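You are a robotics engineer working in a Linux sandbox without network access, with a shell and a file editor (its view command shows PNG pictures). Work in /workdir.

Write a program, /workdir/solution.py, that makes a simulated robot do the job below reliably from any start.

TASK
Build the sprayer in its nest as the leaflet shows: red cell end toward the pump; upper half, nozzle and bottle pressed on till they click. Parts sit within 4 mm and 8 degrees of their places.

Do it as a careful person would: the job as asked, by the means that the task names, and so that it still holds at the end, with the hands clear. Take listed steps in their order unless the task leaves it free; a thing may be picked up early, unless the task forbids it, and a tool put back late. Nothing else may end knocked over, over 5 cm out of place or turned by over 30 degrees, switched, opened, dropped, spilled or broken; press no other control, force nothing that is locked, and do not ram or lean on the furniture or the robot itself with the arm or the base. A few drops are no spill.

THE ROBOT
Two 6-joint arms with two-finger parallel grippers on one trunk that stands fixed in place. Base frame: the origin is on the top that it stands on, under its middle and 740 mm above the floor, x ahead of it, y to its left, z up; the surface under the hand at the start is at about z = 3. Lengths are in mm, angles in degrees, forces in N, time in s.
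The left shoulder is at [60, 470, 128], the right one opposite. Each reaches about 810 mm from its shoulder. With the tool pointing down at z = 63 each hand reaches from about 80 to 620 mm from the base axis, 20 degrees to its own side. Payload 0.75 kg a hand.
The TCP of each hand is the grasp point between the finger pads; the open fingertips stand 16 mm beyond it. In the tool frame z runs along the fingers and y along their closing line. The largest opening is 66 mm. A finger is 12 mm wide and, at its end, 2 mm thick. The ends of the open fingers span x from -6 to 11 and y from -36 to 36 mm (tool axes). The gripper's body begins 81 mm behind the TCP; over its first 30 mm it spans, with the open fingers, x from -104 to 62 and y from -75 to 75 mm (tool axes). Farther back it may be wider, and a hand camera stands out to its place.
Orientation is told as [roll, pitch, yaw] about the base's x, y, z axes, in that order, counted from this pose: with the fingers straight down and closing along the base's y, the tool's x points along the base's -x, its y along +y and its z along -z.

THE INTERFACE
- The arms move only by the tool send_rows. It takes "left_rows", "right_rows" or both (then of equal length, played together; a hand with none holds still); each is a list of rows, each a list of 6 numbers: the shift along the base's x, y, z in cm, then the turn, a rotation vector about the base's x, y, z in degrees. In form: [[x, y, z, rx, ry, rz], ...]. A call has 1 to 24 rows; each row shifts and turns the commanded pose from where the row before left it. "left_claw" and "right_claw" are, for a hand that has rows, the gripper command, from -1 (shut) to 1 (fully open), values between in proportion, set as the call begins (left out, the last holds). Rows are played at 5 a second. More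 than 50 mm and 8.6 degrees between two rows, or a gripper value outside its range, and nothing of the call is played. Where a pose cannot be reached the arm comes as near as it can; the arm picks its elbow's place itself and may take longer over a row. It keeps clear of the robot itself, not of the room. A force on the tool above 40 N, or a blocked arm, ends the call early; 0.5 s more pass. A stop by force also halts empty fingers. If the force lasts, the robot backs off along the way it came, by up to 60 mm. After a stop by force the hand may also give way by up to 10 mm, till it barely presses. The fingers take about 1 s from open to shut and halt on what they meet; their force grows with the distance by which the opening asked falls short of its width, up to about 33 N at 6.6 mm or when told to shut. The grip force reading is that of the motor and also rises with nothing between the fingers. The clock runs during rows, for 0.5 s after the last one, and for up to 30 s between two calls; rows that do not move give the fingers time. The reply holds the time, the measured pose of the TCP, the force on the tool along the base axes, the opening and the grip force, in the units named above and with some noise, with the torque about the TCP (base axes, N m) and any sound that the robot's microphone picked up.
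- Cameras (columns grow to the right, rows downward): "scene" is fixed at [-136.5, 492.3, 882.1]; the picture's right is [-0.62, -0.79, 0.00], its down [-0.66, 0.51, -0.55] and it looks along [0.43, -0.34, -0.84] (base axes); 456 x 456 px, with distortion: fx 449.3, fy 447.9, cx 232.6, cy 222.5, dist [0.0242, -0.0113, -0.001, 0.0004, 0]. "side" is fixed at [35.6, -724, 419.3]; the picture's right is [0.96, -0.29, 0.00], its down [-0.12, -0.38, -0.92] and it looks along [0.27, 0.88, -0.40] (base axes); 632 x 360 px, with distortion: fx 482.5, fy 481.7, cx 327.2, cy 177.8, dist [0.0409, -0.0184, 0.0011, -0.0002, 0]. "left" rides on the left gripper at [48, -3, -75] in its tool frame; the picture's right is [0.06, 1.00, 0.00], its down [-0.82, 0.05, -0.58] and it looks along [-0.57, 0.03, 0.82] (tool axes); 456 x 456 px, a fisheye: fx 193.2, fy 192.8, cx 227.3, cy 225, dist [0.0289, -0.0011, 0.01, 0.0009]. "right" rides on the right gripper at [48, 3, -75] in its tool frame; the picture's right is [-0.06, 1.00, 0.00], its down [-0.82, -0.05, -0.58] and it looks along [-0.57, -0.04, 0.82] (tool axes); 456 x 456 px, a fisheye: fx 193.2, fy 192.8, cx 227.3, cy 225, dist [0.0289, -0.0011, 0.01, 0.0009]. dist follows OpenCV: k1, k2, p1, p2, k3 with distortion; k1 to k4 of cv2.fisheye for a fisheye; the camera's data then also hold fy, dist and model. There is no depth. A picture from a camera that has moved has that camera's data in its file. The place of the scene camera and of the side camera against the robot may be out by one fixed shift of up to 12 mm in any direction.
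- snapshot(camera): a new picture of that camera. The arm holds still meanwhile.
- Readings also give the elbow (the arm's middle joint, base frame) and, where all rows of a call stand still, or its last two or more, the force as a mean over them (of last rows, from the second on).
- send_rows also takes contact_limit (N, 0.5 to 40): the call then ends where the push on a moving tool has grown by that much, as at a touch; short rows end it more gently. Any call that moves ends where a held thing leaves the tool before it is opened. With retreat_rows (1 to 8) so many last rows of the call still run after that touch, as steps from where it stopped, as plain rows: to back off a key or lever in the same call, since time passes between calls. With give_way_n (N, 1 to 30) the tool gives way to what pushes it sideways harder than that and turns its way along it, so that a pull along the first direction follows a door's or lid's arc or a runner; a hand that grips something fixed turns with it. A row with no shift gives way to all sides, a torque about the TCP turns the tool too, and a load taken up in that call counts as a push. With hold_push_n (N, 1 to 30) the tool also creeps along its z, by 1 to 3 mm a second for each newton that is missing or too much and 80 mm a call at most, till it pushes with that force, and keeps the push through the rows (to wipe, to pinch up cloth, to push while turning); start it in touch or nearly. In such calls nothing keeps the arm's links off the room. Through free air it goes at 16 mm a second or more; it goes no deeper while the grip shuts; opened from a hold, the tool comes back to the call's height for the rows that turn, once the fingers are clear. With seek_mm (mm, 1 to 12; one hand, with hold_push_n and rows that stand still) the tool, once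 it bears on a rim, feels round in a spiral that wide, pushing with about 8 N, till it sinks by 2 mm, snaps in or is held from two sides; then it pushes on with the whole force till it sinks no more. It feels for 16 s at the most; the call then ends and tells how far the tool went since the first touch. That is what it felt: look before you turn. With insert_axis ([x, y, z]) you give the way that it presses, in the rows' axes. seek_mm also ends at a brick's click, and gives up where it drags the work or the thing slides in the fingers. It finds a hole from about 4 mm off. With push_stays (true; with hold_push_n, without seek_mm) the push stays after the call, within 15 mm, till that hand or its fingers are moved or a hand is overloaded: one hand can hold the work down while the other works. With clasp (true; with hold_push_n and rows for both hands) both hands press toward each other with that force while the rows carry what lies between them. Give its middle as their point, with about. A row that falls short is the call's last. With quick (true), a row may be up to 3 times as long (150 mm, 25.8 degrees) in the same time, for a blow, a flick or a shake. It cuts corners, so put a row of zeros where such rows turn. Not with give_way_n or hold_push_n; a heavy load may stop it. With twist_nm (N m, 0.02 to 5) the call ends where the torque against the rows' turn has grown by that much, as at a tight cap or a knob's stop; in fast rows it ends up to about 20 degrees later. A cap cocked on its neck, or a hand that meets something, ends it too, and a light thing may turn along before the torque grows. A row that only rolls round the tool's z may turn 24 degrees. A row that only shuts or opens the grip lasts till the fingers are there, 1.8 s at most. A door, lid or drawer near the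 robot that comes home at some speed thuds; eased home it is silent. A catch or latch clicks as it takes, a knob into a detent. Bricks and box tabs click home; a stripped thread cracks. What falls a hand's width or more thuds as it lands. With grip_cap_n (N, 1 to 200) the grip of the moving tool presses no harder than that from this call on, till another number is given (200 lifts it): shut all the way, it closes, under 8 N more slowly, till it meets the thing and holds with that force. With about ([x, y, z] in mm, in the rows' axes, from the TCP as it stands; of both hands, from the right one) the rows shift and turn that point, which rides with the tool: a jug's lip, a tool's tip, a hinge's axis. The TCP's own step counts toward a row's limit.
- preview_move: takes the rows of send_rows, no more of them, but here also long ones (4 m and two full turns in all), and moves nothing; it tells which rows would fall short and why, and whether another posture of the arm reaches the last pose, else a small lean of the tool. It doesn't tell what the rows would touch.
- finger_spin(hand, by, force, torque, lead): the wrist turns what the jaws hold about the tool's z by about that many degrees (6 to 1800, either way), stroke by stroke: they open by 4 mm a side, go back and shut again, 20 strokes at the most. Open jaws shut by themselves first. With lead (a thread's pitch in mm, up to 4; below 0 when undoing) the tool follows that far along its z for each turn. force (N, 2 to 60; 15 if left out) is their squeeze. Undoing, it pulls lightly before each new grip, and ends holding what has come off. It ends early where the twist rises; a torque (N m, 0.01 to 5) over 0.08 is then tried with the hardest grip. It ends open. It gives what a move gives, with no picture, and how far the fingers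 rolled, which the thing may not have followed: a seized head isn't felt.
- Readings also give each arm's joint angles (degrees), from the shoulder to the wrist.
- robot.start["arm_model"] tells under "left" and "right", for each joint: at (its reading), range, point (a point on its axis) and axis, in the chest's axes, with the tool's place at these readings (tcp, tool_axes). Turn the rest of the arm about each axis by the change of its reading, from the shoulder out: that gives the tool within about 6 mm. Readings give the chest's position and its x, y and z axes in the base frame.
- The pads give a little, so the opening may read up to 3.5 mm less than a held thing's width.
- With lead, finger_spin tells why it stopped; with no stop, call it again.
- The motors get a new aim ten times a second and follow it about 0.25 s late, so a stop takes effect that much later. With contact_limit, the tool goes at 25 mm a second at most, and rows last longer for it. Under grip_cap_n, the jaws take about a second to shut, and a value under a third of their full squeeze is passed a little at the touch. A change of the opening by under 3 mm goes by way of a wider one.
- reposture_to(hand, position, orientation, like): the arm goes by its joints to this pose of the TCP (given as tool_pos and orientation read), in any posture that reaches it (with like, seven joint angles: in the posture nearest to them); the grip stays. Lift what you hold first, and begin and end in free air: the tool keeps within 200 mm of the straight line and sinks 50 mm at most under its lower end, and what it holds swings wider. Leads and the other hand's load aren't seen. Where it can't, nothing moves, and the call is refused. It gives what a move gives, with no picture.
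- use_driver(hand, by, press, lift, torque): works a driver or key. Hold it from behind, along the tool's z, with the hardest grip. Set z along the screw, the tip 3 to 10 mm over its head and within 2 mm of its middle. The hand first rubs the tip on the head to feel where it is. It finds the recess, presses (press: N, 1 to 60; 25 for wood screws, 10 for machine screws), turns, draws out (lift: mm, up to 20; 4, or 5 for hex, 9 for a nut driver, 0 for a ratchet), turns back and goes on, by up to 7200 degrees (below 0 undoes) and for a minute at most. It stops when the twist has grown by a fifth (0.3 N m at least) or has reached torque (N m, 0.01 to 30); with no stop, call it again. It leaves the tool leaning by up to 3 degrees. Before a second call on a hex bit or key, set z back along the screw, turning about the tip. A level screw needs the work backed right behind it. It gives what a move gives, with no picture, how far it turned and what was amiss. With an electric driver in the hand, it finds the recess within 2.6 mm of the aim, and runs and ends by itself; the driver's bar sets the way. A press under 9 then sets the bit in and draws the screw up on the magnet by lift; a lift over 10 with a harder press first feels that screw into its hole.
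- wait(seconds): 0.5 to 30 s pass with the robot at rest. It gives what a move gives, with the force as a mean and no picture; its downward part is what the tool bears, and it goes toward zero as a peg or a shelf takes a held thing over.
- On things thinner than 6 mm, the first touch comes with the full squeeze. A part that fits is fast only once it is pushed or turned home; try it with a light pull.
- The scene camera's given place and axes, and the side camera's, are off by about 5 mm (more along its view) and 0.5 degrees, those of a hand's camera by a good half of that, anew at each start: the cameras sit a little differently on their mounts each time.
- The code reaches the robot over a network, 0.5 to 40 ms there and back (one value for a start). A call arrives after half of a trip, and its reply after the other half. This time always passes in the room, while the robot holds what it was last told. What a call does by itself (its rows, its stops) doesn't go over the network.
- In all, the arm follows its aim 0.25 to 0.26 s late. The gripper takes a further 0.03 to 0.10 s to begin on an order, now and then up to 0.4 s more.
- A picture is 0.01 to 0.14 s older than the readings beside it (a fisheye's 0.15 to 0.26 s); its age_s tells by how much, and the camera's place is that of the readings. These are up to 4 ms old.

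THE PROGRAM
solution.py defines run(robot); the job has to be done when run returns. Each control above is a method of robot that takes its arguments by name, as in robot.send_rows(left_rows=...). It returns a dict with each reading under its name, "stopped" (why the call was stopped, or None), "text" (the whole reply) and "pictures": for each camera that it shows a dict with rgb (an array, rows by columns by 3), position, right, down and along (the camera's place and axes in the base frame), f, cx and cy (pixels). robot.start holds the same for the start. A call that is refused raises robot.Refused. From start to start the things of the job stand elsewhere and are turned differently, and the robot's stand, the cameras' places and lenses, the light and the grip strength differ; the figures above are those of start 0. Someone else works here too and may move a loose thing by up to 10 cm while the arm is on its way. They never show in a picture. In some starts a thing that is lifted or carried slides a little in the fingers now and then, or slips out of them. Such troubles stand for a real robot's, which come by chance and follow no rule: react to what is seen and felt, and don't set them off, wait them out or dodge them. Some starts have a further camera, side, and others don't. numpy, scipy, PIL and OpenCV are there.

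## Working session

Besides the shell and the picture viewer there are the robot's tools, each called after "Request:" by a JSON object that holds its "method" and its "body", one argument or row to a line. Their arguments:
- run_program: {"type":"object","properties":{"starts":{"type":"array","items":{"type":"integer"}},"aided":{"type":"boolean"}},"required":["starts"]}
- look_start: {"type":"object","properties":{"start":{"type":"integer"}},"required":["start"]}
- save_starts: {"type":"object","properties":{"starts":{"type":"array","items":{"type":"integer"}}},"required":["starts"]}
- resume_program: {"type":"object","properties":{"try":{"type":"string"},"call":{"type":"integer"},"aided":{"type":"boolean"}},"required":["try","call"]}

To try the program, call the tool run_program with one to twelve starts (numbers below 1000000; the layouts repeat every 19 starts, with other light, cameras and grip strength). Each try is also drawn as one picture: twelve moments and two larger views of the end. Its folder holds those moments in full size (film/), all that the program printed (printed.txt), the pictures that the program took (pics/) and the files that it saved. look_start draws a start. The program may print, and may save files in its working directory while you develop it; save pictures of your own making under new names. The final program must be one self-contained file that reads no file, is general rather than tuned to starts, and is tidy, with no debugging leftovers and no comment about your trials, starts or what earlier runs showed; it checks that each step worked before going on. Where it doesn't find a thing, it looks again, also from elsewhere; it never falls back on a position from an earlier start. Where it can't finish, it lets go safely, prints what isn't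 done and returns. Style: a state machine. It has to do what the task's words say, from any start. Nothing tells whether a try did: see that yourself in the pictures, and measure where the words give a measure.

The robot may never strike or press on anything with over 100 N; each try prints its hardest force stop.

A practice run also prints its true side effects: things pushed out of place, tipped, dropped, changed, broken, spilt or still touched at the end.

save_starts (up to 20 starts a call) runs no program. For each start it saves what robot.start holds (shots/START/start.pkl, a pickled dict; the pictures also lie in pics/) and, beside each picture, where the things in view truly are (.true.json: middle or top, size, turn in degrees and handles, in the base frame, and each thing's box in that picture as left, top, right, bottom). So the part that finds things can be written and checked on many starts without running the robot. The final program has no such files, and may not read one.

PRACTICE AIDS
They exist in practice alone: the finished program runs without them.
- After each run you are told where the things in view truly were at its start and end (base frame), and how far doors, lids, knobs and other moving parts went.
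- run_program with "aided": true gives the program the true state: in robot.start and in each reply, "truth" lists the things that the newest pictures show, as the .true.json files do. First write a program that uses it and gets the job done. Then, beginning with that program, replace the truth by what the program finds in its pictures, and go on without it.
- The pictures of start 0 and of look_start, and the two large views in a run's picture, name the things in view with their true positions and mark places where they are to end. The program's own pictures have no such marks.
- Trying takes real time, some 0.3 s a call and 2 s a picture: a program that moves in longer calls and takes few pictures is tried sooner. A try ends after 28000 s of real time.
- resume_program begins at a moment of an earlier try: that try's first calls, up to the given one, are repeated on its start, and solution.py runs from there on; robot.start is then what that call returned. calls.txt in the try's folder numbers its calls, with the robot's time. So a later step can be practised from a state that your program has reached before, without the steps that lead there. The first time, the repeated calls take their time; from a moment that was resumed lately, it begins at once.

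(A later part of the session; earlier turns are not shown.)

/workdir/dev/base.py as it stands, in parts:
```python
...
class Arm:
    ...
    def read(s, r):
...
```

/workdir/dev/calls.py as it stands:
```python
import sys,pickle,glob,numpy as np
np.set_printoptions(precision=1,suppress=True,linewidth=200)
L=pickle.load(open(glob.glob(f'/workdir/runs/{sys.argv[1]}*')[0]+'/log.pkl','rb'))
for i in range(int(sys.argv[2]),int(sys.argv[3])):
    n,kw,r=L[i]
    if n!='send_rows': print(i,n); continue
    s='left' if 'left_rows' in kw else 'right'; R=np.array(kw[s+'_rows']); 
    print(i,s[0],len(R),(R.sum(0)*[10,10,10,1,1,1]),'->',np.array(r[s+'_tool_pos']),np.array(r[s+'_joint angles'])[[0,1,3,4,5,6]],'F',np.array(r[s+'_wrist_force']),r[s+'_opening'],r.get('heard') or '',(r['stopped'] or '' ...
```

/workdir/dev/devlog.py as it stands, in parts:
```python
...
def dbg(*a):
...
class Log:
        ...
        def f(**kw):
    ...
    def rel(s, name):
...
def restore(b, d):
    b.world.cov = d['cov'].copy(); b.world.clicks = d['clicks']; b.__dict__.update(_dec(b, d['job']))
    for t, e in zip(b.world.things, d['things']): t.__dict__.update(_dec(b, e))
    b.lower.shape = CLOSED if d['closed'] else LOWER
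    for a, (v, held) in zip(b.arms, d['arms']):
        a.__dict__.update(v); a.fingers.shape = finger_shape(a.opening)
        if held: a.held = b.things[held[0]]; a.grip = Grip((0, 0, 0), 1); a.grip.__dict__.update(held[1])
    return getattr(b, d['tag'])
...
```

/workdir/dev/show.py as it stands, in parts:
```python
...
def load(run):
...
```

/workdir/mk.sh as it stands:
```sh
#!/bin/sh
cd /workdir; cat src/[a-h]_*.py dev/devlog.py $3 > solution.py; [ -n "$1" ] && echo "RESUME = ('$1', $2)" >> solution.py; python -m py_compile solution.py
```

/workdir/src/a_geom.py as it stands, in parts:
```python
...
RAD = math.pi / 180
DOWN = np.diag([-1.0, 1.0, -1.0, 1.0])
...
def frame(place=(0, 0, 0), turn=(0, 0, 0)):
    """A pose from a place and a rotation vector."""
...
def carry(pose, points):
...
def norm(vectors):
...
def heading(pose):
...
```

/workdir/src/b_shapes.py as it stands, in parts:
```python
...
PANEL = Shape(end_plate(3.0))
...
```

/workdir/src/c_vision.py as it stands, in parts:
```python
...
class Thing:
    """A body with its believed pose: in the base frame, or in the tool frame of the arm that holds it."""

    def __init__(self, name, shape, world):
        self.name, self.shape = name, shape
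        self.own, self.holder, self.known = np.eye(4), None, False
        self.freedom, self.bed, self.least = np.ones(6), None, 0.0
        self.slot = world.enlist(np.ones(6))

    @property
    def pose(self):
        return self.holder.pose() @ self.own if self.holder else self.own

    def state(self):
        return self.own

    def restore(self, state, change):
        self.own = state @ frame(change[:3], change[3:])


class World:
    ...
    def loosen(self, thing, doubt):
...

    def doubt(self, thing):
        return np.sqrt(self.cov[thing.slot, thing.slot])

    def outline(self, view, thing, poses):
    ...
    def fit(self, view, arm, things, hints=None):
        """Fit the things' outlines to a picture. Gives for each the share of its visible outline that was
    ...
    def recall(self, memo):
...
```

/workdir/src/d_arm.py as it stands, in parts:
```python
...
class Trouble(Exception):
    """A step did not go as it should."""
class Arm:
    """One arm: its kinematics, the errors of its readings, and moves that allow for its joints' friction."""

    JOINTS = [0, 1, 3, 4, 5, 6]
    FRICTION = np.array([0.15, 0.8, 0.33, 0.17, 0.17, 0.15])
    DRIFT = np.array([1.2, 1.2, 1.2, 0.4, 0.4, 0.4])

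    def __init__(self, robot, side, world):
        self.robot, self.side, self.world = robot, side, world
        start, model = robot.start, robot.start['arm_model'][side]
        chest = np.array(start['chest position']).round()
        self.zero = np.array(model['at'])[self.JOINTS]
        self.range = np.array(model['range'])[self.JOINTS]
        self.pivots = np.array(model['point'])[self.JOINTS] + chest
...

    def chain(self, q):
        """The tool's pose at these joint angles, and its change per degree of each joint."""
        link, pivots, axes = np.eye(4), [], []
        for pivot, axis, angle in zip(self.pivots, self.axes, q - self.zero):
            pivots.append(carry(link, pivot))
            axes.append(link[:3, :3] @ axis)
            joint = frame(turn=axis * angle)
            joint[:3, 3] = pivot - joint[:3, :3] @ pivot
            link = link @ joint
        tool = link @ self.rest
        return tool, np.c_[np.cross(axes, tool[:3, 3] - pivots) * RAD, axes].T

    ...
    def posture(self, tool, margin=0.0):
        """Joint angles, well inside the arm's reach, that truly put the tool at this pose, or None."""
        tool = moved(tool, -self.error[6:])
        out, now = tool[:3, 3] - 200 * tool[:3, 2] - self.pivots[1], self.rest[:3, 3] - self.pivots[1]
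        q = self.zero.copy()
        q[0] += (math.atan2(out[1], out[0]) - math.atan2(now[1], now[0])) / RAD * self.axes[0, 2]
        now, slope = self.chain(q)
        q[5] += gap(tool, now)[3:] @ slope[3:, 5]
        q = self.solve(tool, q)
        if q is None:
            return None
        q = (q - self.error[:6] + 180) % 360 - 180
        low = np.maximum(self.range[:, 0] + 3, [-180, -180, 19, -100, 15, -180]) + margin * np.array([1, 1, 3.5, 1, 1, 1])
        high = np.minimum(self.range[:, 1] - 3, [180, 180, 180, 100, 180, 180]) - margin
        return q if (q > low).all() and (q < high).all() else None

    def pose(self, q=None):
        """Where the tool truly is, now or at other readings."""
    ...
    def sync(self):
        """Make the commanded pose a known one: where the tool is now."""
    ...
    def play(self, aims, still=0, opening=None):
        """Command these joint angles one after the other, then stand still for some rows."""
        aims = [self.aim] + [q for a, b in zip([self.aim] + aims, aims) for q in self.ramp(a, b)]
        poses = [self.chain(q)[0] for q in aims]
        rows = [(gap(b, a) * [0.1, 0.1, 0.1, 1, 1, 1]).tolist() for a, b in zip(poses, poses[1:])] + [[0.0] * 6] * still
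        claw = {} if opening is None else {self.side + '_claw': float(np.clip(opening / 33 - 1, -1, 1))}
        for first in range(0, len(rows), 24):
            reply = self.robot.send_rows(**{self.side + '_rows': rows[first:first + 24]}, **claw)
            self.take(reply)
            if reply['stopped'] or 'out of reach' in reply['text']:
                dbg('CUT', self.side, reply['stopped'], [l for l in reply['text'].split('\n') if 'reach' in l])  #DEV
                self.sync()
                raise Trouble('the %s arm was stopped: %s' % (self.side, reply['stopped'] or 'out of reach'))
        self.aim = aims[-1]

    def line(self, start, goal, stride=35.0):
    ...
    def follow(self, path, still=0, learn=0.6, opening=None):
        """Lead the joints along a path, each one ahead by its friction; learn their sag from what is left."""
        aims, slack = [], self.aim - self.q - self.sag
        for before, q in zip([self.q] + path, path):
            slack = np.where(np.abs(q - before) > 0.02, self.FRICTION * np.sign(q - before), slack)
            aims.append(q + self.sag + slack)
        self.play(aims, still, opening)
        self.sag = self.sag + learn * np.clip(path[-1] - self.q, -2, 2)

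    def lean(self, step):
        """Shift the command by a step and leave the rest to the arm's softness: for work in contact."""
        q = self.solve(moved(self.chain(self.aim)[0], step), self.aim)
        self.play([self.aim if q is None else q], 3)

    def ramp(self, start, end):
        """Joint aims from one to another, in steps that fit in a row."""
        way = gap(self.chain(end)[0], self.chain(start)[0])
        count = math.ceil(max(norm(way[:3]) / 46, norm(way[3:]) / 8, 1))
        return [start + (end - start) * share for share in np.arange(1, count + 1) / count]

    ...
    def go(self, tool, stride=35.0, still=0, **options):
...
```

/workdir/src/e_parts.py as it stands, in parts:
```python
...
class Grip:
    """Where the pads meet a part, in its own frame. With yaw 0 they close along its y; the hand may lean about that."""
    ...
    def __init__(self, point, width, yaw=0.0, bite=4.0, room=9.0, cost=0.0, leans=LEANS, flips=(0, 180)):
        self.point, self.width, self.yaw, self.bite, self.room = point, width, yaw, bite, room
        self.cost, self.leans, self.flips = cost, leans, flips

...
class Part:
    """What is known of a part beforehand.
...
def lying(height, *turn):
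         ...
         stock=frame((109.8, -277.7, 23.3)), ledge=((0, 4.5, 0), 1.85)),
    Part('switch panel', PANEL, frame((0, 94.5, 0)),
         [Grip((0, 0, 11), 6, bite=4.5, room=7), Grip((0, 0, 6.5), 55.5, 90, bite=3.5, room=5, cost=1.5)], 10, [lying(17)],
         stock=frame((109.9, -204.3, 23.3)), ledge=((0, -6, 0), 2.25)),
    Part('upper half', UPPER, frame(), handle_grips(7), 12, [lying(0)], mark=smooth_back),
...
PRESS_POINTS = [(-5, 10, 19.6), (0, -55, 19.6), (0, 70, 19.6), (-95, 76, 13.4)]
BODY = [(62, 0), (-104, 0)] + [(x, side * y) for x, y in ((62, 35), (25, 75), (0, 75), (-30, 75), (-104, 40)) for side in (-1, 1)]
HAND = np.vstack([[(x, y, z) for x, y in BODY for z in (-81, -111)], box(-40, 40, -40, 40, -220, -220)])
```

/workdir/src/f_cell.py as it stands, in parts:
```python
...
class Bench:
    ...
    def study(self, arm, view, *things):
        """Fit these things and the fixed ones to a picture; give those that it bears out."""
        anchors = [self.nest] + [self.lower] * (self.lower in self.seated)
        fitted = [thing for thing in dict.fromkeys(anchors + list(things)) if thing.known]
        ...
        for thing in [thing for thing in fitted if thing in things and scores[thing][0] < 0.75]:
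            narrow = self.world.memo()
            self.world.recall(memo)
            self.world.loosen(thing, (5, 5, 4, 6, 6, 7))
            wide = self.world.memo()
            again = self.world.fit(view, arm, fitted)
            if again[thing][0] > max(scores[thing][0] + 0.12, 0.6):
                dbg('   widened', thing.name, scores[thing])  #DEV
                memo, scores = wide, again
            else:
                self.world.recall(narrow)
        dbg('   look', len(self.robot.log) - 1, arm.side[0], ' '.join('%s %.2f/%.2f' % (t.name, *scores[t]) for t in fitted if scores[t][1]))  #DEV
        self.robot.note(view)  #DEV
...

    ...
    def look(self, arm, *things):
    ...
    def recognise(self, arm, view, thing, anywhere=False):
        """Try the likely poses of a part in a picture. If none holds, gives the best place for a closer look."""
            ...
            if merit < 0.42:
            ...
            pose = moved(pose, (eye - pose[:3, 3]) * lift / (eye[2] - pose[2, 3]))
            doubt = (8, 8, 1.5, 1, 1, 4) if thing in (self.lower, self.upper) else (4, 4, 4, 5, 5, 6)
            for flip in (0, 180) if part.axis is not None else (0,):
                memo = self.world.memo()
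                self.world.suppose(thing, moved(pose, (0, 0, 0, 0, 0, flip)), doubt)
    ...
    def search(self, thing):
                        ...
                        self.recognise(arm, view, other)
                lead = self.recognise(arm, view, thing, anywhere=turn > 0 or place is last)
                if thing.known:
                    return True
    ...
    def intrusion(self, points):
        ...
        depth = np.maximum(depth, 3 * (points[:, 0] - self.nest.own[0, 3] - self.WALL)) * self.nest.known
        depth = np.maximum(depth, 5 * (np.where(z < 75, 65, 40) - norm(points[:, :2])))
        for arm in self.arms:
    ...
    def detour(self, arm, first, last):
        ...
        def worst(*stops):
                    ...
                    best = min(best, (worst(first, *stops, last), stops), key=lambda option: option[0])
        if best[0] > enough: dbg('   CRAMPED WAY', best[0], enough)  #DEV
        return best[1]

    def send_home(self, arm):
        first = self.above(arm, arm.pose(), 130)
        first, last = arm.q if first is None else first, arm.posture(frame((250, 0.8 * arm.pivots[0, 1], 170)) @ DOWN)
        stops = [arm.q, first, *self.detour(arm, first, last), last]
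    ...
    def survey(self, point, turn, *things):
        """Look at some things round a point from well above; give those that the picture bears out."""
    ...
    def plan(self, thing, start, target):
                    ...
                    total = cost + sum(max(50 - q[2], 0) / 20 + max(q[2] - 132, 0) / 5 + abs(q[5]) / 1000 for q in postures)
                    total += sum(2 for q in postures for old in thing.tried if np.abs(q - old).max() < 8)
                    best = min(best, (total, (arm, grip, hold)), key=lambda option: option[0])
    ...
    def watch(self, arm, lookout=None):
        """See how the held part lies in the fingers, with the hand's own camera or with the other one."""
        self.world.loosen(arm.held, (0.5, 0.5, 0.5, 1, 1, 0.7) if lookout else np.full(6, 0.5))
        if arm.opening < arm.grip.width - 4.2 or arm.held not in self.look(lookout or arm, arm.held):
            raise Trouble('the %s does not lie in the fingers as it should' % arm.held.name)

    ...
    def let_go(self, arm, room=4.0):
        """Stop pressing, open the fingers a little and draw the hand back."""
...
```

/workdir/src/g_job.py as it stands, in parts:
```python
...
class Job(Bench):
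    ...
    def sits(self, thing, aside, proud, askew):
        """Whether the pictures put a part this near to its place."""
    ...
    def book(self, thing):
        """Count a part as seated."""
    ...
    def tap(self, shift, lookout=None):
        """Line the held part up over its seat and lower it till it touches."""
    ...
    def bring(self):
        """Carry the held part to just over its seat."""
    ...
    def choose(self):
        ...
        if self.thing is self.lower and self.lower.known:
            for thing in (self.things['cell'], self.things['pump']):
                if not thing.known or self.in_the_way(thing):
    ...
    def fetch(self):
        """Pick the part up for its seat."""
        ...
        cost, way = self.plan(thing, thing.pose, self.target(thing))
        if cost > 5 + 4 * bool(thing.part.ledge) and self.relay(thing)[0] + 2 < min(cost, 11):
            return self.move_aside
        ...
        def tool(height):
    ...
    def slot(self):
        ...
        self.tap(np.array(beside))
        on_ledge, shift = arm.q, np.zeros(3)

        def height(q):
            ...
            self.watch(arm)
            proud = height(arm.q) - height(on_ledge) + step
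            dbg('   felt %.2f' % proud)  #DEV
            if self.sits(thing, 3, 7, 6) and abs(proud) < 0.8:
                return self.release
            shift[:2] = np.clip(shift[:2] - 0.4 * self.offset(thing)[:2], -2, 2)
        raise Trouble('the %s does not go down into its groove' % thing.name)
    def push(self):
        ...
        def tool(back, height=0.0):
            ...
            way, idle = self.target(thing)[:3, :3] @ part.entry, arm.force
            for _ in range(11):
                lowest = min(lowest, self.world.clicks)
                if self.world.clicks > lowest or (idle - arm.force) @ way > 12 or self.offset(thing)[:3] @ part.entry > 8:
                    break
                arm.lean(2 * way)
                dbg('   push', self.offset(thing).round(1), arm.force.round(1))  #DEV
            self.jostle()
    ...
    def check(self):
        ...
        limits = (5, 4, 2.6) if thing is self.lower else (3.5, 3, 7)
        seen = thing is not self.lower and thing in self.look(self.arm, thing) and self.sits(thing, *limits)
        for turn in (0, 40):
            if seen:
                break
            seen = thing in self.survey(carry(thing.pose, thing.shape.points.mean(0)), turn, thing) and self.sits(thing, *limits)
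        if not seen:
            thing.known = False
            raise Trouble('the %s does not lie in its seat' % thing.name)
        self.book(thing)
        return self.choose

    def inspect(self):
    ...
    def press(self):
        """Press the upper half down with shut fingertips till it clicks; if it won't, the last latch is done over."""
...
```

View /workdir/runs/040_start28/film.png

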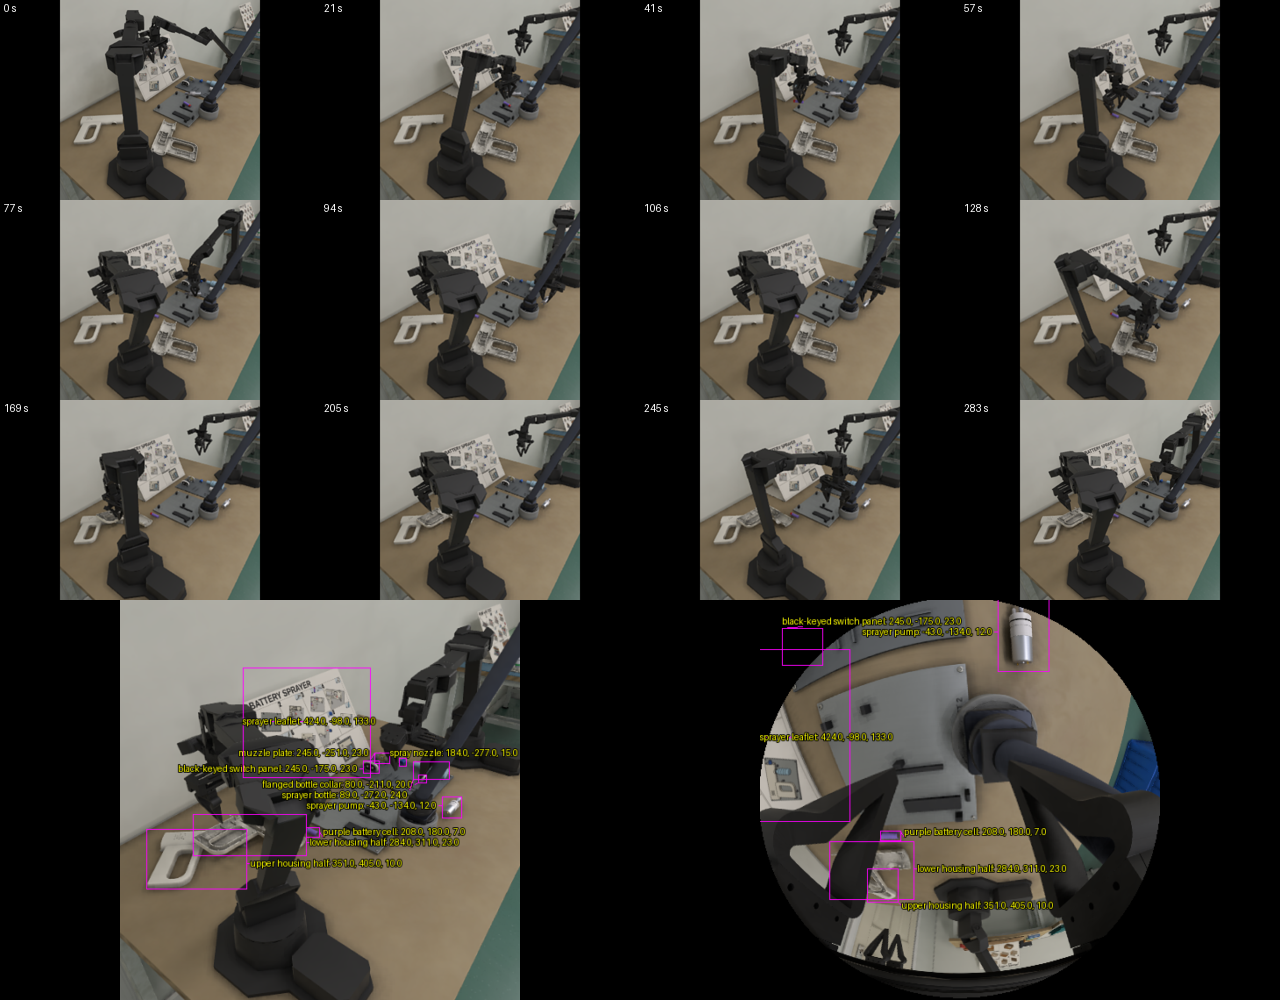

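```bash
cd /workdir; python dev/show.py 040_start28 72,82,86 sc=1.2 n=3 "crop=(0,350,10,446)"; python - <<'E'
import pickle
L=pickle.load(open('/workdir/runs/040_start28/log.pkl','rb'))
for i in (72,82,86,90,95,114):
    print(i,[(t['centre'],t['yaw'],t['tilt'],t['foot_top_z']) for t in L[i][2]['truth'] if 'lower' in t['name']])
E
python dev/calls.py 040_start28 72 83
```

```text
72 [([21.0, 251.0, 8.0], -69.0, 2, [-6.0, 22.0])]
82 [([20.0, 249.0, 49.0], -68.0, 13, [15.0, 83.0])]
86 [([132.0, 28.0, 47.0], -88.0, 24, [1.0, 94.0])]
90 [([130.0, 29.0, 48.0], -89.0, 25, [1.0, 95.0])]
95 [([284.0, 313.0, 31.0], -180.0, 15, [-5.0, 67.0])]
114 [([284.0, 311.0, 23.0], -179.0, 6, [-1.0, 47.0])]
72 snapshot
73 l 2 [ 1.1  3.1  0.1  0.9 -0.3  0. ] -> [ -2.7 256.8  37.8] [108.  -10.3 141.3  -2.3  51.6 127.9] F [-0.3  0.7  0.3] 35.2  
74 l 2 [-3.2 -3.3  5.6 -1.7  1.2 -0.1] -> [ -4.  256.   41.9] [108.  -11.5 141.4  -1.9  51.7 127.8] F [-1.4 -5.1 -0.8] 35.2  
75 l 5 [  0.9   2.2 -21.5   1.4  -0.4  -0. ] -> [ -4.7 256.8  23. ] [108.1  -7.9 142.6  -1.8  47.8 127.9] F [ 0.1 -0.9  3. ] 35.2  
76 l 2 [ 1.7 -1.   5.9 -1.  -0.3  0.2] -> [ -3.  257.2  24.8] [108.1  -8.5 142.7  -2.3  47.9 128.2] F [-2.1 -5.2 -3.4] 35.2  
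77 l 2 [-1.1  0.8 -6.1  0.9  0.1  0.3] -> [ -2.7 258.2  22.6] [108.1  -8.1 142.9  -2.4  47.6 128.5] F [ 0.  -0.2  2.4] 35.2  
78 l 2 [-1.4 -4.1  7.2 -2.   0.7 -0.4] -> [ -4.3 256.5  24.8] [108.1  -8.8 143.   -2.   47.3 128.3] F [-1.5 -2.8 -2.4] 35.2  
79 l 9 [0. 0. 0. 0. 0. 0.] -> [ -3.9 256.   25.6] [108.1  -8.9 143.   -2.2  47.3 128.4] F [-1.3 -2.   0.3] 14.0  
80 l 4 [-0.6 -1.9 13.2 -0.4  0.1  0.2] -> [ -4.3 255.1  35.5] [108.1 -10.6 142.1  -2.1  49.6 128.4] F [-0.6  0.  -5.1] 14.0  
81 l 5 [ 0.3  0.1 35.9 -0.3  0.   0.1] -> [ -3.  254.8  72. ] [107.9 -16.  138.5  -2.1  58.5 127.5] F [ 1.   0.6 -7.4] 14.2  
82 snapshot
```

View /workdir/v.png

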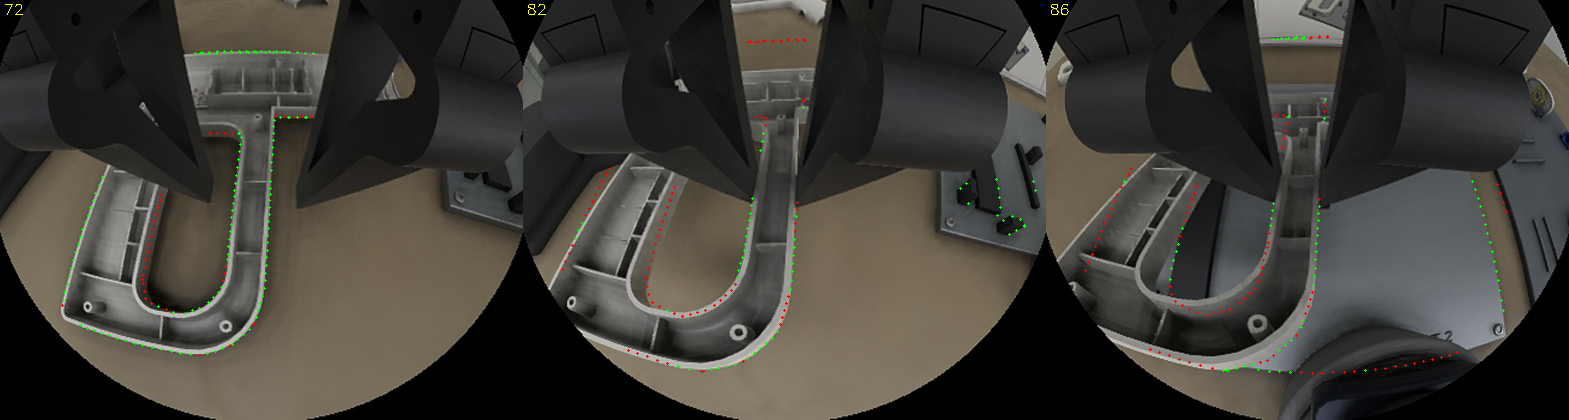

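```bash
cd /workdir; grep -v guess runs/040_start28/dbg.txt | cut -c1-250 | sed -n '76,140p' | grep -v "STATE\|SETB"; python dev/calls.py 040_start28 116 160 | grep -v snap | cut -c1-140
```

```text
   look 118 l nest 0.94/0.13
   look 120 l 
   look 122 l nest 0.70/0.33
   look 124 l 
   look 126 l nest 0.67/0.81
   look 128 l nest 0.63/0.66
   look 130 l nest 0.86/0.11
   look 132 l nest 0.93/0.68
   look 134 l nest 0.76/0.54
   look 136 l nest 0.66/0.27
   look 140 r nest 0.96/0.52
   CRAMPED WAY 78.11100022890017 22.5235441645546
CUT right None ["right hand out of reach, approached as far as the arm can: row 8 (row 8: the arm would meet the robot's body; short by 12.0 mm and 3.0 degrees)"]
CUT right None ["right hand out of reach, approached as far as the arm can: row 2 (row 2: the arm would meet the robot's body; short by 28.0 mm and 1.0 degrees)"]
CUT right None ["right hand out of reach, approached as far as the arm can: row 2 (row 2: the arm would meet the robot's body; short by 29.0 mm and 1.0 degrees)"]
   CRAMPED WAY 69.59053103757613 54.81836617773014
CUT right None ["right hand out of reach, approached as far as the arm can: row 2 (row 2: the arm would meet the robot's body; short by 29.0 mm and 1.0 degrees)"]
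   CRAMPED WAY 76.18930400832036 58.67531346250176
CUT right None ["right hand out of reach, approached as far as the arm can: row 2 (row 2: the arm would meet the robot's body; short by 30.0 mm and 1.0 degrees)"]
   CRAMPED WAY 83.29006018739113 64.05252124931656
CUT right None ["right hand out of reach, approached as far as the arm can: row 2 (row 2: the arm would meet the robot's body; short by 32.0 mm and 1.0 degrees)"]
END calls 162 real 337 cpu 39
116 r 3 [0. 0. 0. 0. 0. 0.] -> [ 247.4 -372.3  172. ] [ 25.1 -27.2 126.9   2.6  80.5  23.4] F [-2.2 -0.6 -1.9] 65.9  
117 l 14 [-26.5 -36.  101.5   0.3   0.1  57.9] -> [332.3 287.4 159.8] [ 33.7  -4.2 108.2   0.2  76.2  -0.9] F [ 1.4 -0.5 -4. ] 65.8  
119 l 5 [62.4 29.8 -9.5  0.3  1.8  9.8] -> [393.9 317.5 157. ] [24.4  3.3 99.7  0.3 77.6 -0.7] F [-5.5  1.9 -1. ] 65.8  
121 l 8 [-153.3  -66.9    6.    -0.8   -1.3  -25.8] -> [244.  252.3 161.4] [ 49.4 -12.6 116.6   0.6  75.6  -1.2] F [ 3.7 -4.1  0.9] 65.8  
123 l 11 [135.2 226.4  -6.6   1.2   1.2  50.7] -> [375.2 476.  156.1] [ -1.2  -6.  110.8   0.1  76.   -1.4] F [-5.  -0.7 -2.2] 65.8  
125 l 16 [-309.7 -212.4    2.     0.    -0.3  -88. ] -> [ 71.5 267.1 160.1] [ 86.4 -28.2 129.9   0.4  78.7  -1.5] F [-0.6  3.1 -1.3] 65.8  
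127 l 9 [ 14.  161.4  -3.2  -0.5  -0.5  20.4] -> [ 84.5 423.1 162.4] [ 61.9 -65.  144.8   0.1  99.   -5.5] F [ 1.1 -2.   2.5] 65.8  
129 l 13 [ 256.7 -151.2   -3.9    1.5    1.4   31.9] -> [336.2 275.7 151.4] [ 35.   -0.9 106.    0.2  76.8  -0.9] F [-4.1  3.  -1.2] 65.8  
131 l 13 [-194.3 -276.9    4.9   -1.5   -0.   -44.3] -> [145.3  -0.1 154.8] [79.4 24.9 69.   0.8 86.6 -0.5] F [-0.7  9.  -2.3] 65.8  
133 l 12 [-136.6  154.7   -2.7   -1.7   -0.7  -19.5] -> [  9.9 152.7 158.4] [ 98.7  -6.6 111.    0.4  73.8  -0.8] F [-0.6 -0.9  2.5] 65.8  
135 l 8 [-94.8 123.2   7.8   0.7  -0.5 -27.8] -> [-86.  272.5 164.7] [126.1 -20.5 123.1   0.5  76.9  -1.2] F [-3.1 -4.7  0.1] 65.8  
137 l 24 [258.1  75.8   4.8   1.4   0.6  98.1] -> [169.  352.2 165.8] [ 47.  -37.3 134.4   0.2  83.7  17.2] F [-2.   2.6 -1.1] 65.8  
138 l 7 [78.8 26.   1.1  0.2  0.2 29.8] -> [246.4 377.8 167.2] [ 26.2 -27.2 127.8   0.1  80.2  26.2] F [-2.8  2.2 -1.5] 65.8  
139 r 13 [ 21.8 347.8 -10.7  -0.1  -1.4  66.6] -> [268.8 -27.3 156.3] [64.  27.7 64.3  2.  88.8 -3.8] F [-3.7 -8.6 -3.2] 65.9  
141 r 12 [-269.9   12.4   -2.3    2.2   -0.1   32.2] -> [ 40.9 -12.1 174.5] [91.3 19.  74.4  2.6 85.2  0.5] F [0.4 0.8 3.6] 65.9  
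142 reposture_to
143 l 3 [0. 0. 0. 0. 0. 0.] -> [247.9 377.6 167.9] [ 26.1 -27.1 127.6   0.1  80.   26.2] F [-2.4  1.1 -0.5] 65.8  
144 r 3 [0. 0. 0. 0. 0. 0.] -> [ 41.9 -12.1 171.8] [91.2 19.3 74.6  2.6 85.1  0.5] F [0.3 0.5 2.9] 65.9  
145 r 19 [ 209.9 -358.9    4.3   -1.2    3.   -88.9] -> [ 41.9 -12.4 171.6] [91.2 19.3 74.6  2.6 85.2  0.6] F [ 0.6 -2.2  0.1] 65.9  
146 reposture_to
147 l 3 [0. 0. 0. 0. 0. 0.] -> [248.2 377.5 168.1] [ 26.1 -27.1 127.6   0.1  80.   26.2] F [-2.   0.1 -0.2] 65.8  
148 r 3 [0. 0. 0. 0. 0. 0.] -> [ 42.4 -12.6 169.1] [91.1 19.6 74.7  2.6 85.2  0.7] F [ 0.5 -0.7  3.8] 65.9  
149 r 19 [ 208.9 -358.6    7.2   -0.9    2.7  -88.7] -> [ 42.4 -12.7 168.8] [91.1 19.6 74.7  2.6 85.2  0.7] F [ 0.4 -1.7  2.4] 65.9  
150 reposture_to
151 l 3 [0. 0. 0. 0. 0. 0.] -> [248.7 377.3 168.3] [ 26.1 -27.1 127.5   0.1  80.   26.2] F [-0.4  1.1  0.2] 65.8  
152 r 3 [0. 0. 0. 0. 0. 0.] -> [ 43.2 -12.7 166.6] [91.  19.8 74.8  2.6 85.2  0.7] F [ 0.  -0.2  2.3] 65.9  
153 r 19 [ 208.4 -358.3   10.    -0.5    2.4  -88.5] -> [ 43.3 -12.8 166.3] [91.  19.8 74.8  2.6 85.2  0.7] F [ 0.3 -0.9  2.4] 65.9  
154 reposture_to
155 l 3 [0. 0. 0. 0. 0. 0.] -> [248.9 377.3 168.4] [ 26.1 -27.1 127.5   0.1  80.   26.2] F [-2.   0.7  0.1] 65.8  
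156 r 3 [0. 0. 0. 0. 0. 0.] -> [ 44.  -13.  163.8] [90.9 20.1 74.9  2.5 85.2  0.8] F [ 0.4 -0.6  2.4] 65.9  
157 r 19 [ 207.5 -358.2   12.5   -0.3    2.2  -88.5] -> [ 44.1 -13.1 163.5] [90.9 20.1 74.9  2.5 85.2  0.8] F [ 0.3 -0.9  2.8] 65.9  
158 reposture_to
159 l 2 [-2.6 -1.9  8.5 -1.1 -1.2 -0.1] -> [245.8 376.4 172.4] [ 26.4 -28.2 127.5   0.4  80.4  26.8] F [ 0.7 -0.9 -2.8] 65.8  
```

```bash
cd /workdir; python - <<'E'
def sub(p,*pairs):
    s=open(p).read()
    for a,b in pairs:
        assert s.count(a)==1,(p,a,s.count(a)); s=s.replace(a,b)
    open(p,'w').write(s)
open('dev/ed.py','w').write('''def sub(p,*pairs):
    p='/workdir/src/'+[f for f in __import__('os').listdir('/workdir/src') if f.startswith(p+'_')][0]
    s=open(p).read()
    for a,b in pairs:
        assert s.count(a)==1,(p,a,s.count(a)); s=s.replace(a,b)
    open(p,'w').write(s)
''')
s=open('src/d_arm.py').read()
s=s.replace("    FRICTION = np.array([0.15, 0.8, 0.33, 0.17, 0.17, 0.15])\n","").replace("self.FRICTION","self.friction")
a=s.index("    def lean(self, step):"); b=s.index("    def ramp(")
s=s[:a]+s[b:]
open('src/d_arm.py','w').write(s)
sub('src/d_arm.py',
("""    def chain(self, q):""","""    @property
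    def friction(self):
        \"\"\"By how many degrees each joint trails its command; the shoulder's friction grows with the reach.\"\"\"
        reach = norm(self.chain(self.q)[0][:2, 3] - self.pivots[0, :2])
        return np.array([0.15, 0.15 + 0.00135 * reach, 0.31, 0.16, 0.16, 0.15])

    def chain(self, q):"""),
("""        q = self.zero.copy()
        q[0] +=""","""        if out[0] < 10 and abs(out[1]) > 410 and out[1] * self.pivots[0, 1] < 0:
            return None
        q = self.zero.copy()
        q[0] +="""),
("""well inside the arm's reach, that""","""well inside the arm's reach and clear of the stand, that"""),
("""                self.sync()
                raise Trouble""","""                self.sync()
                if not reply['stopped']:
                    self.play([aims[max(np.argmin(norm(np.array(aims) - self.q)) - 2, 0)]], 2)
                raise Trouble"""),
("""        aims, slack = [], self.aim - self.q - self.sag
        for before, q in zip([self.q] + path, path):
            slack = np.where(np.abs(q - before) > 0.02, self.friction * np.sign(q - before), slack)""",
"""        aims, slack, friction = [], self.aim - self.q - self.sag, self.friction
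        for before, q in zip([self.q] + path, path):
            slack = np.where(np.abs(q - before) > 0.02, friction * np.sign(q - before), slack)"""))
sub('src/c_vision.py',
("""    def doubt(self, thing):
        return np.sqrt(self.cov[thing.slot, thing.slot])
""","""    def hinge(self, thing, angle, doubt):
        \"\"\"Believe that a held thing has swung between the pads by about this angle.\"\"\"
        pad, axis = thing.holder.grip.point, thing.own[1, :3]
        thing.own = thing.own @ frame(pad, axis * angle) @ frame(-pad)
        swing = np.r_[np.cross(pad, axis) * RAD, axis] * thing.freedom * doubt
        self.cov[np.ix_(thing.slot, thing.slot)] += np.outer(swing, swing)
"""))
sub('src/e_parts.py',
("self.point, self.width, self.yaw, self.bite, self.room = point,","self.point, self.width, self.yaw, self.bite, self.room = np.array(point),"),
("""    Part('switch panel', PANEL, frame((0, 94.5, 0)),
         [Grip((0, 0, 11), 6, bite=4.5, room=7), Grip((0, 0, 6.5), 55.5, 90, bite=3.5, room=5, cost=1.5)], 10, [lying(17)],
""","""    Part('switch panel', PANEL, frame((0, 94.5, 0)), [Grip((0, 0, 11), 6, bite=4.5, room=7)], 10, [lying(17)],
"""),
("BODY = [(62, 0), (-104, 0)] + [(x, side * y) for x, y in ((62, 35), (25, 75), (0, 75), (-30, 75), (-104, 40)) for side in (-1, 1)]",
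 "BODY = [(x, side * y) for x, y in ((62, 35), (25, 75), (0, 25), (-30, 75), (-67, 57), (-104, 40)) for side in (-1, 0, 1)]"))
sub('src/f_cell.py',
("""            narrow = self.world.memo()
            self.world.recall(memo)
            self.world.loosen(thing, (5, 5, 4, 6, 6, 7))
            wide = self.world.memo()
            again = self.world.fit(view, arm, fitted)
            if again[thing][0] > max(scores[thing][0] + 0.12, 0.6):
                dbg('   widened', thing.name, scores[thing])  #DEV
                memo, scores = wide, again
            else:
                self.world.recall(narrow)
""","""            before, best, enough = memo, self.world.memo(), max(scores[thing][0] + 0.12, 0.6)
            for swing in (0, 10, -10, 20, -20, 32, -32):
                if swing and (not thing.holder or scores[thing][0] > 0.65):
                    break
                self.world.recall(before)
                self.world.loosen(thing, np.full(6, 2) if swing else (5, 5, 4, 6, 6, 7))
                if thing.holder:
                    self.world.hinge(thing, swing, 5)
                wide, again = self.world.memo(), self.world.fit(view, arm, fitted)
                if again[thing][0] > enough:
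                    dbg('   widened', thing.name, swing, scores[thing])  #DEV
                    memo, best, scores, enough = wide, self.world.memo(), again, again[thing][0]
            self.world.recall(best)
"""),
("""            doubt = (8, 8, 1.5, 1, 1, 4) if thing in (self.lower, self.upper) else (4, 4, 4, 5, 5, 6)
""","""            doubt = (8, 8, 1.5, 1, 1, 4) if thing in (self.lower, self.upper) else (4, 4, 4, 5, 5, 6)
            doubt = np.maximum(doubt, 5 * anywhere)
"""),
("""                lead = self.recognise(arm, view, thing, anywhere=turn > 0 or place is last)
""","""                lead = self.recognise(arm, view, thing)
                if not thing.known and (turn or place is last):
                    lead = self.recognise(arm, view, thing, anywhere=True)
"""),
("5 * (np.where(z < 75, 65, 40) - norm(points[:, :2])))","5 * (np.where(z < 75, 65, 40) - np.hypot(points[:, 0].clip(0), points[:, 1])))"),
("""        if best[0] > enough: dbg('   CRAMPED WAY', best[0], enough)  #DEV
        return best[1]
""","""        if best[0] > enough: dbg('   CRAMPED WAY', best[0], enough)  #DEV
        return min(best, (worst(first, self.home(arm), last), [self.home(arm)]), key=lambda option: option[0])[1]

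    def home(self, arm):
        return arm.posture(frame((250, 0.8 * arm.pivots[0, 1], 170)) @ DOWN)
"""),
("arm.q if first is None else first, arm.posture(frame((250, 0.8 * arm.pivots[0, 1], 170)) @ DOWN)","arm.q if first is None else first, self.home(arm)"),
("""                    total += sum(2 for""","""                    total += max(48 - postures[1][2], 0) / 2 * bool(thing.part.ledge)
                    total += sum(2 for"""),
("""        self.world.loosen(arm.held, (0.5, 0.5, 0.5, 1, 1, 0.7) if lookout else np.full(6, 0.5))
""","""        self.world.loosen(arm.held, (0.5, 0.5, 0.5, 1, 1, 0.7) if lookout else np.full(6, 0.5))
        self.world.hinge(arm.held, 0, 1)
"""))
sub('src/g_job.py',
("for thing in (self.things['cell'], self.things['pump']):","for thing in (self.things['cell'], self.things['pump'], self.upper):"),
("if cost > 5 + 4 * bool(thing.part.ledge) and self.relay","if cost > 5 and thing.part.entry is None and self.relay"),
("""        on_ledge, shift = arm.q, np.zeros(3)
""","""        on_ledge, before, shift = arm.q, arm.q, np.zeros(3)
"""),
("""            proud = height(arm.q) - height(on_ledge) + step
            dbg('   felt %.2f' % proud)  #DEV
            if self.sits(thing, 3, 7, 6) and abs(proud) < 0.8:
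                return self.release
""","""            proud = [height(arm.q) - height(q) + step for q in (on_ledge, before)]
            dbg('   felt', np.round(proud, 2))  #DEV
            if self.sits(thing, 3, 7, 6) and np.abs(proud).min() < 0.75:
                return self.release
            before = arm.q
"""),
("""            for _ in range(11):
                lowest""","""            for back in np.arange(1, -22, -2):
                lowest"""),
("                arm.lean(2 * way)\n","                arm.go(tool(back), 30, still=3, learn=0)\n"),
("""        seen = thing is not self.lower and thing in self.look(self.arm, thing) and self.sits(thing, *limits)
        for turn in (0, 40):
            if seen:
                break
            seen = thing in self.survey(carry(thing.pose, thing.shape.points.mean(0)), turn, thing) and self.sits(thing, *limits)
        if not seen:
            thing.known = False
            raise Trouble('the %s does not lie in its seat' % thing.name)
        self.book(thing)
        return self.choose
""","""        seen = [] if thing is self.lower else self.look(self.arm, thing)
        for turn in (0, 40, None):
            if thing in seen and self.sits(thing, *limits):
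                self.book(thing)
                return self.choose
            if turn is not None:
                seen = self.survey(carry(thing.pose, thing.shape.points.mean(0)), turn, thing)
        thing.known = thing in seen
        raise Trouble('the %s does not lie in its seat' % thing.name)
"""))
E
grep -n "\.doubt(" src/*.py; cat > x1.py <<'E'
def experiment(job):
    arm, thing = job.arm, job.thing
    for rep in range(3):
        lookout = job.bring()
        job.tap(np.zeros(3), lookout)
        dbg('clicks', job.world.clicks)
        job.watch(arm, lookout); job.sits(thing, 0, 0, 0); dbg('LOWER', job.robot.rel('lower half'), job.lower.pose[:3, 3], heading(job.lower.pose))
        if job.world.clicks: return
        job.let_go(arm); job.look(lookout, thing); job.sits(thing, 0, 0, 0)
        job.book(thing)
        try:
            job.press(); dbg('clicked', job.world.clicks); return
        except Trouble as e: dbg(e)
        job.fetch()
E
./mk.sh 040_start22 470 x1.py
```

```text
(no output)
```

Request:
{"method": "resume_program", "body": {
  "try": "040_start22",
  "call": 470,
  "aided": true
}}

```text
start 22: the program ran to its end; ended at 651 s after 3 calls; force stops 0; side effects: sg cover is still touched; picture: runs/041_start22/film.png
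truly, at the start (base frame, mm): lower housing half middle [207.0, 248.0, 8.0], turned -96.0 degrees; sprayer pump middle [154.0, -172.0, 18.0], turned 110.0 degrees; purple battery cell middle [276.0, -406.0, 7.0], turned -86.0 degrees; flanged bottle collar middle [130.0, -261.0, 20.0], turned -90.0 degrees; black-keyed switch panel middle [295.0, -224.0, 23.0], turned 0.0 degrees; muzzle plate middle [295.0, -301.0, 23.0], turned 0.0 degrees; upper housing half middle [448.0, 301.0, 10.0], turned 175.0 degrees; spray nozzle middle [234.0, -327.0, 15.0], turned 0.0 degrees; sprayer bottle middle [139.0, -322.0, 24.0], turned -90.0 degrees; sprayer leaflet middle [468.0, -129.0, 133.0], turned -93.0 degrees
truly, at the end (base frame, mm): lower housing half middle [184.0, -21.0, 18.0], turned -90.0 degrees; sprayer pump middle [243.0, -22.0, 28.0], turned -90.0 degrees; purple battery cell middle [145.0, 63.0, 23.0], turned -95.0 degrees; flanged bottle collar middle [216.0, -79.0, 28.0], turned -90.0 degrees; black-keyed switch panel middle [244.0, 72.0, 28.0], turned 0.0 degrees; muzzle plate middle [242.0, -120.0, 28.0], turned 0.0 degrees; upper housing half middle [180.0, -22.0, 67.0], turned -91.0 degrees; spray nozzle middle [234.0, -327.0, 15.0], turned 0.0 degrees; sprayer bottle middle [139.0, -322.0, 24.0], turned -90.0 degrees; sprayer leaflet middle [468.0, -129.0, 133.0], turned -93.0 degrees
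truly, parts that move: door lever turns from 0 (shut) to 40 (open) degrees: -0 at the start, -0 to -0 on the way, -0 at the end
ch
    self.world.hinge(arm.held, 0, 1)
    ~~~~~~~~~~~~~~~~^^^^^^^^^^^^^^^^
  File "solution.py", line 368, in hinge
    thing.own = thing.own @ frame(pad, axis * angle) @ frame(-pad)
                                                             ^^^^
TypeError: bad operand type for unary -: 'tuple'
```

```bash
cd /workdir; sed -i 's/a.grip.__dict__.update(held\[1\])/a.grip.__dict__.update(held[1]); a.grip.point = np.array(a.grip.point)/' dev/devlog.py; grep -c "np.array(a.grip.point)" dev/devlog.py; grep -n "def hinge\|def friction\|def home" src/*.py; cat x1.py | head -3; ./mk.sh 040_start22 470 x1.py
```

```text
1
src/c_vision.py:155:    def hinge(self, thing, angle, doubt):
src/d_arm.py:38:    def friction(self):
src/f_cell.py:232:    def home(self, arm):
def experiment(job):
    arm, thing = job.arm, job.thing
    for rep in range(3):
```

Request:
{"method": "resume_program", "body": {
  "try": "040_start22",
  "call": 470,
  "aided": true
}}

```text
start 22: the program ran to its end; ended at 704 s after 49 calls; force stops 0; side effects: none; picture: runs/042_start22/film.png
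truly, at the start (base frame, mm): lower housing half middle [207.0, 248.0, 8.0], turned -96.0 degrees; sprayer pump middle [154.0, -172.0, 18.0], turned 110.0 degrees; purple battery cell middle [276.0, -406.0, 7.0], turned -86.0 degrees; flanged bottle collar middle [130.0, -261.0, 20.0], turned -90.0 degrees; black-keyed switch panel middle [295.0, -224.0, 23.0], turned 0.0 degrees; muzzle plate middle [295.0, -301.0, 23.0], turned 0.0 degrees; upper housing half middle [448.0, 301.0, 10.0], turned 175.0 degrees; spray nozzle middle [234.0, -327.0, 15.0], turned 0.0 degrees; sprayer bottle middle [139.0, -322.0, 24.0], turned -90.0 degrees; sprayer leaflet middle [468.0, -129.0, 133.0], turned -93.0 degrees
truly, at the end (base frame, mm): lower housing half middle [184.0, -21.0, 18.0], turned -90.0 degrees; sprayer pump middle [244.0, -22.0, 28.0], turned -90.0 degrees; purple battery cell middle [145.0, 63.0, 23.0], turned -95.0 degrees; flanged bottle collar middle [217.0, -79.0, 28.0], turned -90.0 degrees; black-keyed switch panel middle [244.0, 73.0, 28.0], turned 0.0 degrees; muzzle plate middle [243.0, -120.0, 28.0], turned 0.0 degrees; upper housing half middle [184.0, -21.0, 38.0], turned -90.0 degrees; spray nozzle middle [234.0, -327.0, 15.0], turned 0.0 degrees; sprayer bottle middle [139.0, -322.0, 24.0], turned -90.0 degrees; sprayer leaflet middle [468.0, -129.0, 133.0], turned -93.0 degrees
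```

```bash
cd /workdir; cut -c1-160 runs/042_start22/dbg.txt
```

```text
   look 474 r nest 0.97/0.32 lower half 0.48/0.55 upper half 0.94/0.56
   look 477 r nest 0.96/0.31 lower half 0.24/0.34 upper half 0.93/0.53
   settle 0 [-0.6  0.3 -0.6 -0.5  0.5 -0.5]
   look 479 r nest 0.97/0.31 lower half 0.34/0.37 upper half 0.95/0.52
   settle 3 [-0.4  0.1  0.8  0.1 -0.2 -0.2]
   touch 5.2 F 2.9 9.99 lag 1.3
clicks 0
   look 488 r nest 0.98/0.29 lower half 0.79/0.37 upper half 0.93/0.48
   offset upper half [ 1.1  1.1  6.3 -0.1 -2.4 -0.1] T [184, -22, 41] -90 2 [28, 53]
LOWER T [184, -21, 18] -90 0 [8, 28] [240.99 -18.68  27.5 ] 0.808725771786629
   look 493 r nest 0.97/0.29 lower half 0.87/0.40 upper half 0.98/0.38
   offset upper half [ 0.4  1.8  5.1 -0.3 -1.6 -0.1] T [184, -22, 40] -90 0 [29, 51]
   look 497 l nest 0.97/0.11 lower half 0.54/0.50
   settle 0 [ 0.3  0.6 -2.3 -0.1 -0.1  0.1]
   HEARD snap 1
   touch 8.1 F -0.0 11.57 lag 1.8
   HEARD pop 0
   look 510 l nest 0.92/0.16 lower half 0.74/0.58
   settle 3 [ 0.5 -0.3  2.1 -0.5 -0.2  0. ]
   HEARD snap 1
   touch 5.4 F 1.1 4.08 lag 0.9
clicked 1
END calls 520 real 50 cpu 2
```

```bash
cd /workdir; python dev/show.py 042_start22 474,479,488 sc=2.4 n=3 "crop=(100,290,130,340)"; python dev/calls.py 042_start22 497 520 | cut -c1-150
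```

```text
497 snapshot
498 l 5 [-0.4 -0.2 -0.5 -2.7 -0.5  0.1] -> [235.2 -20.5  79. ] [69.3 33.7 69.1  2.9 73.7 69.6] F [ 3.7 -9.5 -0.8] 0.0  
499 l 3 [ -0.4   1.  -14.4   1.5   0.6  -0. ] -> [235.1 -20.4  76.7] [69.3 33.7 69.6  2.9 73.1 69.6] F [ 1.1 -1.6  2.7] 0.0  
500 l 3 [-0.1  0.2 -2.5  0.3  0.1  0. ] -> [234.8 -19.9  75.5] [69.3 33.7 69.9  2.9 72.9 69.6] F [-0.7  2.5  1.6] 0.0  
501 l 3 [-0.1  0.2 -2.5  0.3  0.1 -0. ] -> [234.8 -20.   73.9] [69.3 33.8 69.9  2.9 72.8 69.6] F [-0.3  0.4  2. ] 0.0  
502 l 3 [-0.1  0.2 -2.5  0.3  0.1 -0. ] -> [234.6 -18.9  71.4] [69.3 34.1 69.9  3.  73.  69.6] F [-2.2  6.9  1.9] 0.0  
503 l 3 [-0.1  0.2 -2.5  0.3  0.1  0. ] -> [234.6 -19.   71.4] [69.3 34.1 69.9  3.  73.  69.6] F [-0.3  2.1  5.1] 0.0  
504 l 3 [-0.1  0.2 -2.5  0.3  0.1  0. ] -> [234.7 -19.1  71.2] [69.3 34.1 69.9  3.  72.9 69.6] F [-1.8  5.4  6.1] 0.0  
505 l 3 [-0.1  0.3 -2.5  0.3  0.1  0. ] -> [234.7 -19.3  71.1] [69.3 34.1 69.9  3.  72.9 69.6] F [-1.5  2.1  9.9] 0.0  
506 l 3 [-0.1  0.3 -2.5  0.3  0.1 -0. ] -> [234.8 -19.7  70.8] [69.3 34.4 69.6  3.  73.2 69.6] F [-3.   8.4 11.5] 0.0 snap 
507 l 3 [ 2.  -1.9 49.9 -2.6 -1.3  0.1] -> [234.7 -18.9  92.7] [69.2 33.4 67.   2.9 77.  69.9] F [ 0.6 -1.5 -3. ] 0.0 pop 
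508 l 9 [  1.6 -63.1  -1.    0.3   0.3  -1. ] -> [240.3 -82.2 103. ] [70.9 50.4 34.2  2.9 91.6 71.6] F [ 1.7 -6.2  1.6] 0.0  
509 l 4 [0. 0. 0. 0. 0. 0.] -> [240.3 -82.2 102.9] [70.9 50.4 34.2  2.8 91.6 71.6] F [ 1.9 -6.   1.7] 0.0  
510 snapshot
511 l 5 [  0.   -0.9 -37.5   1.6   0.6   0.2] -> [240.7 -84.1  73.5] [71.  51.9 37.   2.9 88.3 71.6] F [ 0.4 -0.1  2.2] 0.0  
512 l 2 [-0.1  0.2 20.9 -1.5 -0.5 -0. ] -> [240.2 -82.1  75.1] [71.  51.9 36.5  2.8 89.3 71.6] F [-0.1  1.7 -3.6] 0.0  
513 l 2 [ 1.8 -5.2 10.2 -1.7 -0.6 -0. ] -> [242.3 -87.   82.1] [71.  51.8 35.5  2.7 88.7 71.6] F [-0.3  0.2 -3.9] 0.0  
514 l 2 [-2.2  3.9 -8.   1.3  0.7 -0. ] -> [240.3 -83.7  76.4] [71.  51.7 36.6  2.9 88.8 71.6] F [  6.8 -16.3   1.1] 0.0  
515 l 3 [ -0.4   1.  -17.4   1.6   0.6   0. ] -> [239.9 -83.   75.1] [71.  51.6 37.1  2.9 88.6 71.6] F [-3.3  9.9 -0.2] 0.0  
516 l 3 [-0.1  0.2 -2.8  0.3  0.1  0. ] -> [239.8 -83.6  73.7] [71.  51.7 37.2  2.9 88.4 71.7] F [ 0.9 -3.   2. ] 0.0  
517 l 3 [-0.1  0.2 -2.8  0.3  0.1 -0. ] -> [239.7 -83.2  71.4] [71.  52.2 36.7  2.9 88.8 71.7] F [-0.8  2.8  1.9] 0.0  
518 l 3 [-0.1  0.2 -2.8  0.3  0.1 -0. ] -> [239.7 -83.7  70.9] [71.  52.3 36.6  2.9 88.8 71.7] F [-1.4  3.9  3.6] 0.0 snap 
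519 l 4 [ 1.2 -0.5 27.3 -0.7 -0.4 -0.4] -> [239.  -82.3  89.2] [71.  52.  33.6  3.  92.  71.4] F [-3.1  9.9 -2.2] 0.0  
```

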